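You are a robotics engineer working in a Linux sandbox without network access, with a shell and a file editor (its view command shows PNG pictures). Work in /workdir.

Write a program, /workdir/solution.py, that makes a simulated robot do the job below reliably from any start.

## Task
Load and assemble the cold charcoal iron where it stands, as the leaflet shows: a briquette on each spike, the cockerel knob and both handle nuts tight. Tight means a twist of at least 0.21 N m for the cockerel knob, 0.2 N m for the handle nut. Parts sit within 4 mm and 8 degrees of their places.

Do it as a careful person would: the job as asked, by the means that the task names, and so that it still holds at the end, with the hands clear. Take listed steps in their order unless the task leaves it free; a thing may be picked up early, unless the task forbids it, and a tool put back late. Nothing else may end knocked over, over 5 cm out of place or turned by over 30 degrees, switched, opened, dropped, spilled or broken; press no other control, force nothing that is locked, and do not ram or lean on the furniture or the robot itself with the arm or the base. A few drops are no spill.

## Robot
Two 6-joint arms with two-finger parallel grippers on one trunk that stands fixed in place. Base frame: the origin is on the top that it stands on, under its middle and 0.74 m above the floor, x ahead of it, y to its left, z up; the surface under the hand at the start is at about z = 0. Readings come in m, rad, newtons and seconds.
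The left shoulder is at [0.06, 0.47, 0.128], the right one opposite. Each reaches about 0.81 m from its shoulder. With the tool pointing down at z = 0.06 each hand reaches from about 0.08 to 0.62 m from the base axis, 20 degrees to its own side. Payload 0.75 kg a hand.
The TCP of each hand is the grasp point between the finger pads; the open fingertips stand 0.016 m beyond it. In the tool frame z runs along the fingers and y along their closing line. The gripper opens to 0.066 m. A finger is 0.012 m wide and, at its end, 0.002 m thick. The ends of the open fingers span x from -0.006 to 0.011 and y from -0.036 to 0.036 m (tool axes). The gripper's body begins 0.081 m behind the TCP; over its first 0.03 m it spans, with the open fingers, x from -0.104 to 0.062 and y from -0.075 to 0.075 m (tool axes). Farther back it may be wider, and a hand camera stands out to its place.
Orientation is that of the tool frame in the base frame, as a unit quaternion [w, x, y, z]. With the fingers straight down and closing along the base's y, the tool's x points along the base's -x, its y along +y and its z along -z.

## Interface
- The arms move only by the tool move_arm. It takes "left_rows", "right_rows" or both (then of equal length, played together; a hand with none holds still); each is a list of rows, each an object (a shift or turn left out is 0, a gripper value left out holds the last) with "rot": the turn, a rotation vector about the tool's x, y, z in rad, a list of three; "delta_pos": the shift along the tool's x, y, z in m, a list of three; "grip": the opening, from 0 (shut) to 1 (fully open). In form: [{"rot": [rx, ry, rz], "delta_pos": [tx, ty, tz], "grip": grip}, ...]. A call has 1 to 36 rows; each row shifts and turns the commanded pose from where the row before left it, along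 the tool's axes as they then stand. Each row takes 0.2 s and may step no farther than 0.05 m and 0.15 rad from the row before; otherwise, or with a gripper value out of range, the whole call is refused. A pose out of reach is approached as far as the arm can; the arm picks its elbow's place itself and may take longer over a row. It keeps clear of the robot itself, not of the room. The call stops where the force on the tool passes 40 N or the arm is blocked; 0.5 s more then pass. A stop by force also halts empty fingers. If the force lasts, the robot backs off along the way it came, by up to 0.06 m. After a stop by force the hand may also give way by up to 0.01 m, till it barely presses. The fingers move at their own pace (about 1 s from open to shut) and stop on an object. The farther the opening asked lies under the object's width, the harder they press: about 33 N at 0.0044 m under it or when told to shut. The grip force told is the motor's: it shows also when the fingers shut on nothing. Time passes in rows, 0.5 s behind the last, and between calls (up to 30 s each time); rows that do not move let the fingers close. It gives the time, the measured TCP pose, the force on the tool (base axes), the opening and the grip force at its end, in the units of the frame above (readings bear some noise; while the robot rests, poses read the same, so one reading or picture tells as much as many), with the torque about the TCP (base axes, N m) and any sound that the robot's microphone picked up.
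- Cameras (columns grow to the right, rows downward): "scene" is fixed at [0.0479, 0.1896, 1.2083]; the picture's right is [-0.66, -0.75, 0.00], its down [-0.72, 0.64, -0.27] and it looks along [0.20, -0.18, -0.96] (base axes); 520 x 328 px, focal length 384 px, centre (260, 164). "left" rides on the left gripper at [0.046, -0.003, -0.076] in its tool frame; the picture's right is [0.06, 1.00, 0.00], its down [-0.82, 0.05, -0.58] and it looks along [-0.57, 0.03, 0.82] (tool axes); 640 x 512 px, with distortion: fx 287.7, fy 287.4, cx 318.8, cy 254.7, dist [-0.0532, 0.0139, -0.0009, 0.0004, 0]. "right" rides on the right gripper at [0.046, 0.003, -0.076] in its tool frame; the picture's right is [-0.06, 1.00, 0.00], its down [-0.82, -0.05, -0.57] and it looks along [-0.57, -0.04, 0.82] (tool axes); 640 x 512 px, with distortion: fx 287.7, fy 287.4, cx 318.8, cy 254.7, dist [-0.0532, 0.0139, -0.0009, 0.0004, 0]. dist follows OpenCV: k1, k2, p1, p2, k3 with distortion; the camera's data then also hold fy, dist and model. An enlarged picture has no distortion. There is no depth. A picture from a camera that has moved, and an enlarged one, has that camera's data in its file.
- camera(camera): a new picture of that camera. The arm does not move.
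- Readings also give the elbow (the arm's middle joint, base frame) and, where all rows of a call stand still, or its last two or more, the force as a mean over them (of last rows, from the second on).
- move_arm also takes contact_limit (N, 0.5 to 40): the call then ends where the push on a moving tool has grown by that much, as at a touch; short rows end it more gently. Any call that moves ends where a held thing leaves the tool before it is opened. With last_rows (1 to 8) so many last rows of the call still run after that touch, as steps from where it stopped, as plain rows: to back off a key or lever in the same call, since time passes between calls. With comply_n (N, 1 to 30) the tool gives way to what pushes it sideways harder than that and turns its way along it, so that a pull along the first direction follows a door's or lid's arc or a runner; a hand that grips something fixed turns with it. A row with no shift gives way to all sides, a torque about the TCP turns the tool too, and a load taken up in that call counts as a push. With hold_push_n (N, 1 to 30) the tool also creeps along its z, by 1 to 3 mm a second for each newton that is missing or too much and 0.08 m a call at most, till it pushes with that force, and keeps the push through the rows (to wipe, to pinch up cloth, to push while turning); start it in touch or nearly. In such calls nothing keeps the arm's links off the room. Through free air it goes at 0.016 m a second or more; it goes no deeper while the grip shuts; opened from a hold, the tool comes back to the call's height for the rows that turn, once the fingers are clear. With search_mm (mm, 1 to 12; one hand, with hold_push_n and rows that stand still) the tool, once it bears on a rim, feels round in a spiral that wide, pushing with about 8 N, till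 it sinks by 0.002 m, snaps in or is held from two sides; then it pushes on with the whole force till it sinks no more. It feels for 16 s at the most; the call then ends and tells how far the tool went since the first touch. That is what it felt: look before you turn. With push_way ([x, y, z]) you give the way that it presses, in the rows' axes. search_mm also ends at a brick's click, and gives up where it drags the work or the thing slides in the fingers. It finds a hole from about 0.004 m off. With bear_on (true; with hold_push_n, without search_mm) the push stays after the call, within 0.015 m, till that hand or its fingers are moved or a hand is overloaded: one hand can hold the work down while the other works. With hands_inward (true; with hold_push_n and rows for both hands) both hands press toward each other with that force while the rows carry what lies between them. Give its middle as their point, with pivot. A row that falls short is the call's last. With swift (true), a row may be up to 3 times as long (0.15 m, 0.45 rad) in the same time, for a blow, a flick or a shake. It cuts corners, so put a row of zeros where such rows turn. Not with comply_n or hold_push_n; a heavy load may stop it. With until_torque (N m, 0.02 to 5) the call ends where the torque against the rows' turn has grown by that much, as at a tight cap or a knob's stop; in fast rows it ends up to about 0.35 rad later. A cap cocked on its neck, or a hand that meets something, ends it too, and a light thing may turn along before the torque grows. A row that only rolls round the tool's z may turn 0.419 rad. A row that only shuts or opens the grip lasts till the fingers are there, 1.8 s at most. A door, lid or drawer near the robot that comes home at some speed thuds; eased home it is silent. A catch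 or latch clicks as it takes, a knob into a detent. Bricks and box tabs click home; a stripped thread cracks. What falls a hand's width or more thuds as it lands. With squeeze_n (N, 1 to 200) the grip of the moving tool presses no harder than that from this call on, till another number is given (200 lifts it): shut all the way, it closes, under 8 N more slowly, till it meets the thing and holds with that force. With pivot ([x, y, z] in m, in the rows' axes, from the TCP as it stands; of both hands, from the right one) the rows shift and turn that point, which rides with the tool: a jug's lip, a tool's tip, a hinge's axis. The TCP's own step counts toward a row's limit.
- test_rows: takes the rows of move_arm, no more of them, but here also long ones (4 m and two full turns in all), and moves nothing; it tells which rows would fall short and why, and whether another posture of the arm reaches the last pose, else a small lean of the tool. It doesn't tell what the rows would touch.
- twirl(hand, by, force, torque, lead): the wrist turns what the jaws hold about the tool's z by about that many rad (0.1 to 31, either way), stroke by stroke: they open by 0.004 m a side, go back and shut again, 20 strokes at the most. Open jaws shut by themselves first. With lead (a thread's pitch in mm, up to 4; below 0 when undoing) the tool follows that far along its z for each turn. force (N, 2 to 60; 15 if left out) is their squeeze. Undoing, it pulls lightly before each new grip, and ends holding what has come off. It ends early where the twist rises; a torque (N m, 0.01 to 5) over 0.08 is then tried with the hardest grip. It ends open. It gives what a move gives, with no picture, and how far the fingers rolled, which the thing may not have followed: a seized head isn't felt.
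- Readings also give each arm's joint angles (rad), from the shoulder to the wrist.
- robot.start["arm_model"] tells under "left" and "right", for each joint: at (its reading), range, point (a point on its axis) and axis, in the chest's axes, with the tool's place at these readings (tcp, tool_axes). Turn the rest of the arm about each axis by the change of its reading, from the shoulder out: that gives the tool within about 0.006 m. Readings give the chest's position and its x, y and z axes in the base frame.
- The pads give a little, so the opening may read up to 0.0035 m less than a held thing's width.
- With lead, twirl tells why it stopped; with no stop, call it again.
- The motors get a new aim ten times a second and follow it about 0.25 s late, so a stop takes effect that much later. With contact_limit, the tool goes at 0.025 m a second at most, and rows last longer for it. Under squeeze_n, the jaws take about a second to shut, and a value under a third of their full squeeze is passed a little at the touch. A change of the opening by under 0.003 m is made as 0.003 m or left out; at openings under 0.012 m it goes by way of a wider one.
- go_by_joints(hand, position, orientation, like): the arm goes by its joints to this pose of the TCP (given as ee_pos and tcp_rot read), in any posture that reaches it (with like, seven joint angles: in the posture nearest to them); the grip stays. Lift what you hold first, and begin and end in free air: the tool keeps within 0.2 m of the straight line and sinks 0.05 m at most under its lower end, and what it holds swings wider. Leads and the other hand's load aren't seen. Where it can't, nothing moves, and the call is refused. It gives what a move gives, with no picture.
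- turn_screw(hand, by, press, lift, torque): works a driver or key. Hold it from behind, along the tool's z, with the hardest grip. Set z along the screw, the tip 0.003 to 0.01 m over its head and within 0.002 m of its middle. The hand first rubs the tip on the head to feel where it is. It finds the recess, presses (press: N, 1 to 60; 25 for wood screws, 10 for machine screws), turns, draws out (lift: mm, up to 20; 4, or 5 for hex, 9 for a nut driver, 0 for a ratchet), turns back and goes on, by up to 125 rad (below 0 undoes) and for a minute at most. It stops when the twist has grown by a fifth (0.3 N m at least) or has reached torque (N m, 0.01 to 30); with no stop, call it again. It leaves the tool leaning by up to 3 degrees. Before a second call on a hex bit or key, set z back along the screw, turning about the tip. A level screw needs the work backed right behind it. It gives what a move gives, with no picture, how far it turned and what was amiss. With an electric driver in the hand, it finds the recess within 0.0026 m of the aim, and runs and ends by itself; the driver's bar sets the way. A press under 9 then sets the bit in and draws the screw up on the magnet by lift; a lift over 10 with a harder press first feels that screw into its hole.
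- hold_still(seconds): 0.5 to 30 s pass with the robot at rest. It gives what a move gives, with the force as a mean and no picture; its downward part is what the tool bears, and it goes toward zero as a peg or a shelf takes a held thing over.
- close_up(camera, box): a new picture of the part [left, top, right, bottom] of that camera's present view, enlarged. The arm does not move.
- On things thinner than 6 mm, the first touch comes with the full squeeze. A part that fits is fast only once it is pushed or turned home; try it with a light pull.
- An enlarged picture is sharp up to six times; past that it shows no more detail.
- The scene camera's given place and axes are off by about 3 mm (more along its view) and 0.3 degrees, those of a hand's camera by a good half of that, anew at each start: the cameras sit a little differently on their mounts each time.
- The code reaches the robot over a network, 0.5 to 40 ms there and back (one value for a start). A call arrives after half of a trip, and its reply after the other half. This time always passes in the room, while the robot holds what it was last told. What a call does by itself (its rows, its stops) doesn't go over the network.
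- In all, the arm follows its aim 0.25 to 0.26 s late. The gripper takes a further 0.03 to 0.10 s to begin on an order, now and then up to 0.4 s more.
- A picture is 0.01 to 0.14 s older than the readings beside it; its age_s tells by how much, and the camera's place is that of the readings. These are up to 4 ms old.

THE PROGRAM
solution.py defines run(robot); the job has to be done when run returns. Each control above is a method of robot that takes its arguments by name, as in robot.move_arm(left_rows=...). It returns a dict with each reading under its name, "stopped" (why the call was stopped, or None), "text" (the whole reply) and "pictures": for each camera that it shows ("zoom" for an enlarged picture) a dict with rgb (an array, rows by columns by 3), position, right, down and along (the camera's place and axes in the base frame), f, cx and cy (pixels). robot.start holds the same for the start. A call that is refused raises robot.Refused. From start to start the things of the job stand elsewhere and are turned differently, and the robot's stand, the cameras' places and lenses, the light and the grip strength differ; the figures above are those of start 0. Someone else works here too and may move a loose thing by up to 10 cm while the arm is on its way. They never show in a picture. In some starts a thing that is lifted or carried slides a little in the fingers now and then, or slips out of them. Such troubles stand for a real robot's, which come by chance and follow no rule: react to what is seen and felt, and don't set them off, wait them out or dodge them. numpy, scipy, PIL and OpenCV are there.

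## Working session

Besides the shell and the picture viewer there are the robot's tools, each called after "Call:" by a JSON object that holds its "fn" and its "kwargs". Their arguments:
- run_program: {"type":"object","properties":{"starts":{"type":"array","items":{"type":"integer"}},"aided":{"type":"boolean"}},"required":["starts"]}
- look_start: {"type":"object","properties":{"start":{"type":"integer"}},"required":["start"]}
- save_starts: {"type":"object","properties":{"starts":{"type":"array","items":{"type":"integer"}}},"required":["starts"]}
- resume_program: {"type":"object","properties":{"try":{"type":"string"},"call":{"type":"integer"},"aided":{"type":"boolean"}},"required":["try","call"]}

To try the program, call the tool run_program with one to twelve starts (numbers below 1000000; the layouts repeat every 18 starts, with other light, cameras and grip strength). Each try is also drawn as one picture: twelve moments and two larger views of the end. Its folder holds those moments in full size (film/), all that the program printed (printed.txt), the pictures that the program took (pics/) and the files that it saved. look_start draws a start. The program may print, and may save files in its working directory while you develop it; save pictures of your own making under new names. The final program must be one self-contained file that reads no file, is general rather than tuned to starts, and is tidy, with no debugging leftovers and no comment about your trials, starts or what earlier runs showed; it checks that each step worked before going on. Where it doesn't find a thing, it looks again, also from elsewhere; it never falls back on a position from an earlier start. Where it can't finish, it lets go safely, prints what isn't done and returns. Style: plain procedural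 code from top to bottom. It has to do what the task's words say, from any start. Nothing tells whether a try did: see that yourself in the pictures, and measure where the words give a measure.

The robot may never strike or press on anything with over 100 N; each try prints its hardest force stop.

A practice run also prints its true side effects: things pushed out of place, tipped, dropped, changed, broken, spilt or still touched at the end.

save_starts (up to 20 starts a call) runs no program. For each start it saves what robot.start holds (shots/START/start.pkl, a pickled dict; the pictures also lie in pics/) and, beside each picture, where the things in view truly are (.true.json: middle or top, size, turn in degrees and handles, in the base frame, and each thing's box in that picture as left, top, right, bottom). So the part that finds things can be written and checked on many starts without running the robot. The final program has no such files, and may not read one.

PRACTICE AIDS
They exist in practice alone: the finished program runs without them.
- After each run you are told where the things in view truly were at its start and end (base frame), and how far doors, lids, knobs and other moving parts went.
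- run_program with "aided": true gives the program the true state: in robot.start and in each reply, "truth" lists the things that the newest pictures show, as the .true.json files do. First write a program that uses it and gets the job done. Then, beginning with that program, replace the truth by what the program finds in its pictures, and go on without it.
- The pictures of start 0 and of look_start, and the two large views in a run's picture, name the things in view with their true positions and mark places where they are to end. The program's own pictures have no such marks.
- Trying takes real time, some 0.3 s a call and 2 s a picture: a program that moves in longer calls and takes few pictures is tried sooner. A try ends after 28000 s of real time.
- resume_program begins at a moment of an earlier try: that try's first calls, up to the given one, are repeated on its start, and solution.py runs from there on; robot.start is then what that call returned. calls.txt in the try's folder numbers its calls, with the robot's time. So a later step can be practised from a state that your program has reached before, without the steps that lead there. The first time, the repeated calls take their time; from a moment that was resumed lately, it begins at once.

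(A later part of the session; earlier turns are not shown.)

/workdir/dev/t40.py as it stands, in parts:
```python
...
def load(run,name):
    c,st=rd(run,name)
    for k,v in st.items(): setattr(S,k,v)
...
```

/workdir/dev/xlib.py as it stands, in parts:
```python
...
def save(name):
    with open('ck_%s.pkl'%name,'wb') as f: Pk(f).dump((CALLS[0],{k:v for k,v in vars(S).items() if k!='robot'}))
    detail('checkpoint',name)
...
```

```bash
cd /workdir && grep -n "do not get to" -B32 -A24 solution.py | cut -d- -f2- ; grep -n "^def settle" -A32 solution.py | cut -d- -f2-; grep -n "^def carefully" -A8 solution.py | cut -d- -f2-; sed -n 118,200p runs/044_start147/calls.txt | awk '{printf "%s:%s%s ", $1,$2,substr($4,1,1)}'
```

```text
def rise(hand, height):
    """Go straight up as far as the arm reaches, and inwards from there."""
    start, now = tool_now(hand), S.arm[hand].joints
    path = line(hand, start, shifted(start, EZ * height), 0.012)
    reached = [joints for joints in path if joints[2] > JOINT_LOW[2]]
    if len(reached) < len(path):
        reached += sweep(reached[-1] if reached else now, raised(hand, now, start[2, 3] + height))
    return follow(hand, reached)


def take(move):
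    """Look at the part from close by, grip it and lift it clear. Gives False if another plan is needed."""
    hand, part, arm = move.hand, move.part, S.arm[move.hand]
    use(hand)
    travel(hand, shifted(move.tool, EZ * HOVER), move.opening)
    if norm(tool_now(hand)[:3, 3] - move.tool[:3, 3] - EZ * HOVER) > 20 * MM:
        arm.barred.append(move.tool)
        return False
    planned = part.frame
    if not inspect(hand, part):
        forget(part)
        raise Trouble("the " + part.shape.name + " is not where it was")
    shift, twist = differ(part.shape, planned, part.frame)
    tool = part.frame @ inverse(move.held)
    if shift > 6 * MM or twist > 6 * DEG or strain(hand, tool, 0) == np.inf:
        return False
    settle(hand, shifted(tool, EZ * 25 * MM), PAD, tolerance=1 * MM, leeway=20 * MM, tries=2)
    move_straight(hand, tool, 0.008)
    miss = settle(hand, tool, PAD, tolerance=0.6 * MM, leeway=1.2 * MM, tries=4)
    if norm(miss) > 4 * MM:
        arm.barred.append(tool)
1494:        raise Trouble("the fingers do not get to the " + part.shape.name)
    set_grip(hand, 0, squeeze_n=SQUEEZE.get(part.shape.name, 200))
    off = change_to(move.held, inverse(tool_now(hand)) @ part.frame)
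    held = shifted(move.held, off[:3] * [1, 0, 1])
    arm.load = Record(shape=part.shape, frame=held, part=part, taken_at=tool_now(hand))
    height = 25 * MM
    while height < 0.12 and gap([thing(part.shape, shifted(part.frame, EZ * height))], in_view(part), 6 * MM) < 2 * MM:
        height += 10 * MM
    carefully(rise(hand, height + 10 * MM))
    check_load(hand, move.grip.width)
    return True


def let_go(hand, width):
    set_grip(hand, width)
    S.arm[hand].load = None
    rise(hand, HOVER)


def replanned(move):
    """The move, adapted to how the part is truly held."""
    held = S.arm[move.hand].load.frame
    shift, twist = differ(move.part.shape, held, move.held)
    if shift > 4 * MM or twist > 4 * DEG:
        other = best_move(move.part, [Record(**{**vars(move), "held": held, "cost": 0.0})], move.goals_of, move.lift)
467:def settle(hand, target, point=(0, 0, 0), lever=0.0, tolerance=0.4 * MM, leeway=1.5 * MM, tries=8, above=0.0):
    """Bring a point of the tool, and all within a lever's length of it, to where the target pose has it, or so
    far above that the shoulder alone will lower it there. Each joint that moves ends a little off, so the last
    millimetres sideways are left to as few of the light joints as possible. Gives the miss that is left."""
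    arm, point, lever = S.arm[hand], np.array(point, float), max(lever, 15 * MM)
    wanted = carry(target, point)
    for attempt in range(tries + 1):
        joints = swung(hand, arm.joints, point, wanted[2]) if above else arm.joints
        tool = true_tool(hand, joints)
        miss, twist = wanted - carry(tool, point), change_to(tool, target)[3:]
        miss[2] = wanted[2] + above - carry(tool_now(hand), point)[2]
        if abs(miss[2]) > leeway or norm(miss[:2]) > 3.5 * MM or norm(twist[:2]) > 1.5 * DEG:
            goal = swung(hand, joints_for(hand, target), point, wanted[2] + above)
        else:
            light = np.eye(6)[[0 if norm(miss[:2]) > 2 * MM or joints[4] < 0.7 else 3, 4, 5]]
            moved = [true_tool(hand, joints + 1e-4 * axis) for axis in light]
            effect = np.array([np.r_[(carry(one, point) - carry(tool, point))[:2], lever * change_to(tool, one)[5]]
                               for one in moved]) / 1e-4
            change = np.linalg.lstsq(effect.T, np.r_[miss[:2], lever * twist[2]], rcond=0.02)[0]
            goal = arm.joints + change * (np.abs(change) * norm(effect) > tolerance) @ light
        if attempt == tries or np.array_equal(goal, arm.joints):
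            return miss
        follow(hand, [goal])


def bend(hand):
    """Bend an outstretched arm by its joints, as a move of the tool from there may take the elbow the wrong way."""
    joints = S.arm[hand].joints
    if joints[2] < JOINT_LOW[2] - 0.03:
        joints = joints + np.array([0, -0.5, 1, 0, -0.5, 0]) * (0.65 - joints[2])
        tool = forward(hand, joints)
        orientation = np.roll(Rotation.from_matrix(tool[:3, :3]).as_quat(), 1)
        take_reading(hand, S.robot.go_by_joints(hand=hand, position=tool[:3, 3].tolist(),
436:def carefully(reply):
    if reply["stopped"]:
        raise Trouble(reply["stopped"])


def line(hand, start, end, step):
    """The joint readings along a straight line between two true poses, without the first."""
    change = change_to(start, end)
    count = int(max(norm(change[:3]) / step, norm(change[3:]) / (3 * step))) + 1
118:215.3m 119:216.1m 120:216.8m 121:218.2m 122:219.3m 123:219.3c 124:227.5m 125:228.7m 126:228.7c 127:229.9m 128:229.9c 129:230.9m 130:231.7m 131:232.4m 132:233.2m 133:233.9m 134:235.1m 135:236.1m 136:237.0m 137:238.4m 138:238.4c 139:246.2m 140:246.3c 141:247.1m 142:247.8m 143:248.6m 144:249.3m 145:250.1m 146:250.8m 147:252.3m 148:254.7m 149:254.7c 150:254.8c 151:254.8c 152:254.9c 153:258.0m 154:258.1c 155:258.1c 156:258.1c 157:258.2c 158:264.7m 159:272.6m 160:272.6c 161:274.2m 162:275.0m 163:275.7m 164:276.5m 165:277.2m 166:278.8m 167:279.9m 168:279.9c 169:286.8m 170:286.9c 171:288.1m 172:288.1c 173:289.9m 174:291.2m 175:298.1m 176:300.6m 177:301.6m 178:303.0m 179:306.2m 180:306.3c 181:306.3c 182:306.4c 183:306.4c 184:309.6m 185:309.6c 186:309.6c 187:309.7c 188:309.7c 189:312.8m 190:312.8c 191:313.6m 192:314.4m 193:315.1m 194:315.8m 195:316.6m 196:317.3m 197:318.9m 198:321.9m 199:321.9c 200:321.9c 
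```

```bash
cd /workdir && python - <<'E'
from PIL import Image, ImageDraw
import json
ns=[160,163,184,193,195,197,216,236]
W=400;H=320
m=Image.new('RGB',(W*4,H*2))
for k,n in enumerate(ns):
    i=Image.open(f'runs/044_start147/pics/{n}_zoom.png').resize((W,H)); d=json.load(open(f'runs/044_start147/pics/{n}_zoom.json'))
    ImageDraw.Draw(i).text((4,4),f"{n} {d['position']}",fill=(255,0,0)); m.paste(i,((k%4)*W,(k//4)*H)); print(n,d['position'],d['along'])
m.save('/tmp/a.png')
E
```

```text
160 [0.2393, 0.0881, 0.1989] [0.1426, -0.3236, -0.9354]
163 [0.0834, -0.3544, 0.1793] [-0.0489, 0.1917, -0.9802]
184 [0.0782, -0.3493, 0.1713] [0.1324, 0.1332, -0.9822]
193 [0.077, -0.3508, 0.168] [0.1285, 0.1341, -0.9826]
195 [0.307, 0.0583, 0.2373] [-0.1909, -0.0119, -0.9815]
197 [0.3042, 0.0636, 0.1993] [-0.1957, -0.021, -0.9804]
216 [0.0814, -0.3428, 0.1866] [0.1771, 0.1023, -0.9788]
236 [0.1055, -0.2326, 0.1591] [0.6672, 0.2838, -0.6887]
```

View /tmp/a.png

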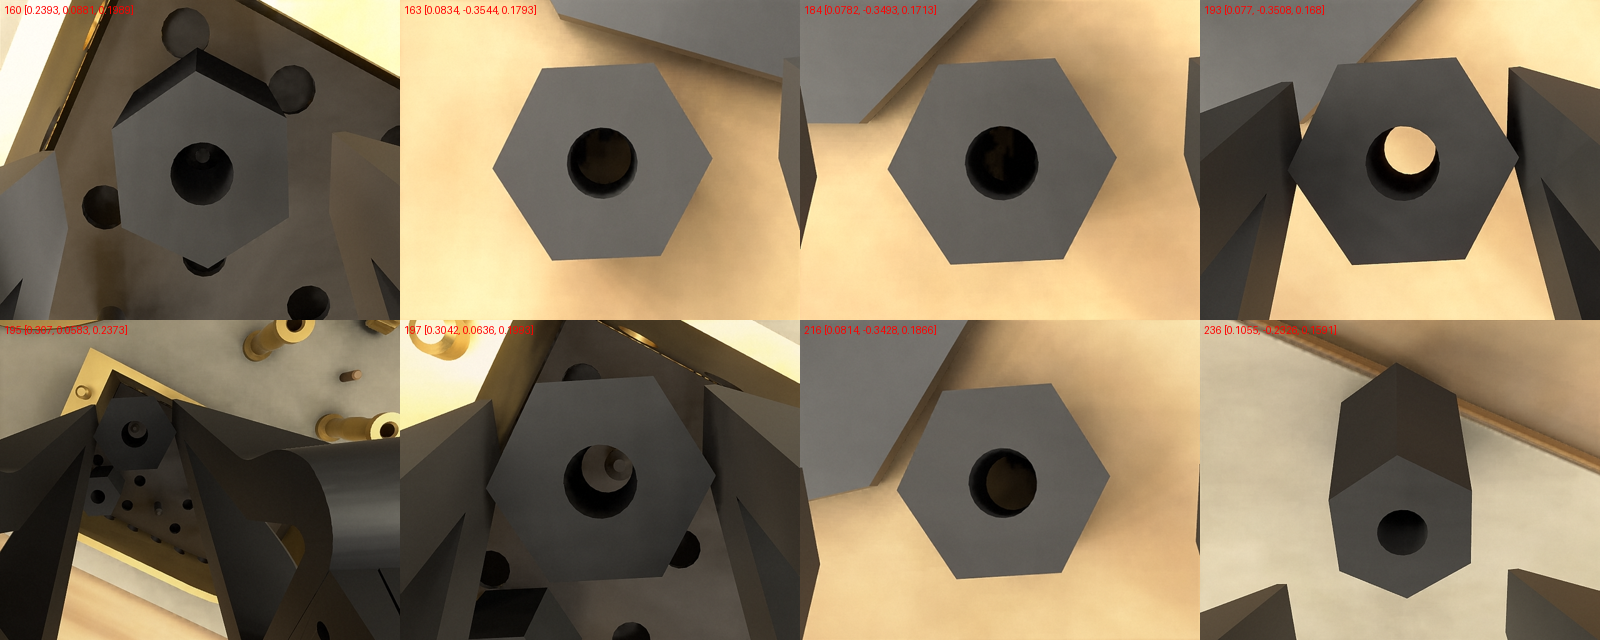

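```bash
cd /workdir && cat > solution.py <<'E'
def run(robot):
    r = robot.start
    print(r.get("stopped"), r["right_ee_pos"], r["right_wrist_force"], r["left_ee_pos"], r["left_wrist_force"])
E
sed -n 330,400p runs/044_start147/calls.txt | awk '{printf "%s:%s%s ", $1,$2,substr($4,1,1)}'
```

```text
330:475.4c 331:479.1m 332:479.1c 333:479.1c 334:479.2c 335:479.2c 336:485.6m 337:485.7c 338:485.7c 339:485.8c 340:485.8c 341:492.4m 342:500.2m 343:501.0m 344:501.0c 345:501.8m 346:503.6m 347:504.3m 348:505.2m 349:506.4m 350:506.4c 351:512.1m 352:512.1c 353:514.4m 354:514.4c 355:515.4m 356:516.2m 357:516.9m 358:517.6m 359:518.4m 360:519.1m 361:520.3m 362:520.3c 363:521.3m 364:521.4c 365:522.8m 366:524.1m 367:524.1c 368:533.1m 369:540.5m 370:540.5c 371:541.3m 372:542.2m 373:543.6m 374:544.4m 375:545.1m 376:545.9m 377:546.8m 378:548.0m 379:548.0c 380:556.3m 381:559.3m 382:559.3c 383:560.5m 384:561.4m 385:562.8m 386:564.1m 387:573.2m 388:573.2c 389:574.1m 390:575.4m 391:576.4m 392:577.5m 393:577.6c 394:586.5m 395:593.6m 396:593.6c 397:595.0m 398:596.2m 399:597.5m 400:598.9m 
```

Call:
{"fn": "resume_program", "kwargs": {"try": "044_start147", "call": 345}}

```text
start 147: the program ran to its end; ended at 502 s after 0 calls; force stops 0; side effects: none; picture: runs/045_start147/film.png
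truly, at the start (base frame, m): fire grate middle [0.206, 0.247, 0.033], turned -121.0 degrees; charcoal briquette middle [0.169, -0.208, 0.029], turned -4.0 degrees; charcoal briquette middle [0.24, -0.344, 0.029], turned -113.0 degrees; charcoal briquette middle [0.089, -0.349, 0.021], turned -12.0 degrees; charcoal briquette middle [0.26, -0.175, 0.029], turned -90.0 degrees; charcoal briquette middle [0.222, -0.293, 0.029], turned -128.0 degrees; charcoal briquette middle [0.059, -0.255, 0.021], turned 172.0 degrees; iron lid middle [0.372, 0.227, 0.056], turned -90.0 degrees; handle post middle [0.367, -0.076, 0.036], turned 155.0 degrees; handle post middle [0.395, 0.007, 0.036], turned -25.0 degrees; wooden handle middle [0.412, -0.35, 0.018], turned -18.0 degrees; cockerel knob middle [0.452, -0.048, 0.018], turned 170.0 degrees; handle nut middle [0.454, -0.146, 0.016], turned -132.0 degrees; handle nut middle [0.454, -0.281, 0.016], turned 105.0 degrees; charcoal iron body middle [0.275, -0.008, 0.049], turned -90.0 degrees; beige work board middle [0.31, 0.0, 0.011], turned -90.0 degrees
truly, at the end (base frame, m): fire grate middle [0.275, 0.008, 0.045], turned -90.0 degrees; charcoal briquette middle [0.298, 0.063, 0.05], turned 30.0 degrees; charcoal briquette middle [0.299, -0.02, 0.05], turned -150.0 degrees; charcoal briquette middle [0.252, 0.021, 0.05], turned -151.0 degrees; charcoal briquette middle [0.297, 0.022, 0.05], turned -150.0 degrees; charcoal briquette middle [0.254, -0.021, 0.05], turned -150.0 degrees; charcoal briquette middle [0.252, 0.065, 0.05], turned 30.0 degrees; iron lid middle [0.372, 0.227, 0.056], turned -90.0 degrees; handle post middle [0.367, -0.076, 0.036], turned 155.0 degrees; handle post middle [0.395, 0.007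, 0.036], turned -25.0 degrees; wooden handle middle [0.412, -0.35, 0.018], turned -18.0 degrees; cockerel knob middle [0.452, -0.048, 0.018], turned 169.0 degrees; handle nut middle [0.454, -0.146, 0.016], turned -132.0 degrees; handle nut middle [0.454, -0.281, 0.016], turned 105.0 degrees; charcoal iron body middle [0.275, -0.008, 0.049], turned -90.0 degrees; beige work board middle [0.31, 0.0, 0.011], turned -90.0 degrees
None [0.3043, -0.4186, 0.2983] [5.9, 1.4, 2.2] [0.3621, 0.2452, 0.0686] [2.7, -5.4, -2.4]
```

Call:
{"fn": "resume_program", "kwargs": {"try": "044_start147", "call": 1270}}

```text
start 147: the program ran to its end; ended at 1966 s after 0 calls; force stops 0; side effects: none; picture: runs/046_start147/film.png
truly, at the start (base frame, m): fire grate middle [0.206, 0.247, 0.033], turned -121.0 degrees; charcoal briquette middle [0.169, -0.208, 0.029], turned -4.0 degrees; charcoal briquette middle [0.24, -0.344, 0.029], turned -113.0 degrees; charcoal briquette middle [0.089, -0.349, 0.021], turned -12.0 degrees; charcoal briquette middle [0.26, -0.175, 0.029], turned -90.0 degrees; charcoal briquette middle [0.222, -0.293, 0.029], turned -128.0 degrees; charcoal briquette middle [0.059, -0.255, 0.021], turned 172.0 degrees; iron lid middle [0.372, 0.227, 0.056], turned -90.0 degrees; handle post middle [0.367, -0.076, 0.036], turned 155.0 degrees; handle post middle [0.395, 0.007, 0.036], turned -25.0 degrees; wooden handle middle [0.412, -0.35, 0.018], turned -18.0 degrees; cockerel knob middle [0.452, -0.048, 0.018], turned 170.0 degrees; handle nut middle [0.454, -0.146, 0.016], turned -132.0 degrees; handle nut middle [0.454, -0.281, 0.016], turned 105.0 degrees; charcoal iron body middle [0.275, -0.008, 0.049], turned -90.0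 degrees; beige work board middle [0.31, 0.0, 0.011], turned -90.0 degrees
truly, at the end (base frame, m): iron lid middle [0.273, -0.006, 0.122], turned -90.0 degrees; handle post middle [0.366, -0.076, 0.036], turned 151.0 degrees; handle post middle [0.394, 0.007, 0.036], turned -25.0 degrees; wooden handle middle [0.412, -0.349, 0.018], turned -19.0 degrees; cockerel knob middle [0.263, -0.06, 0.099], turned -147.0 degrees; handle nut middle [0.453, -0.146, 0.016], turned -132.0 degrees; handle nut middle [0.454, -0.281, 0.016], turned 105.0 degrees; teal t-shirt middle [0.339, 0.509, 0.036], its own corners (two of the hem, then the upper outer ends) [[0.335, 0.588, 0.005], [0.343, 0.516, 0.005], [0.241, 0.46, 0.005], [0.416, 0.564, 0.005]], the middle of its top edge [0.316, 0.425, 0.009], 21% lying open; washing tray middle [0.33, 0.512, 0.03], turned -90.0 degrees
None [-0.0707, -0.192, 0.319] [-1.2, 2.2, 2.9] [0.3081, 0.4086, 0.4425] [-0.3, -0.6, -0.5]
```

```bash
cd /workdir && cp bak10/solution_044.py solution.py && md5sum solution.py runs/044_start136/solution.py runs/044_start147/solution.py && wc -l solution.py && python -c "import solution; print(callable(solution.run))" && grep -cE "NOTE|DEBUG|SAVE|truth|pickle|open\(" solution.py; for r in 042 044; do echo "$r slips: $(cat runs/${r}_start*/printed.txt | grep -c 'left the tool') in $(grep -l 'left the tool' runs/${r}_start*/printed.txt | wc -l) tries"; done; cat runs/044_start*/printed.txt | grep -o 'with 0\.[0-9]*' | sort | sed -n '1p;$p'
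```

```text
5b4f68548681a652a21a0d8d237c4fd4  solution.py
5b4f68548681a652a21a0d8d237c4fd4  runs/044_start136/solution.py
5b4f68548681a652a21a0d8d237c4fd4  runs/044_start147/solution.py
2018 solution.py
True
0
042 slips: 7 in 5 tries
044 slips: 6 in 5 tries
with 0.29
with 0.35
```

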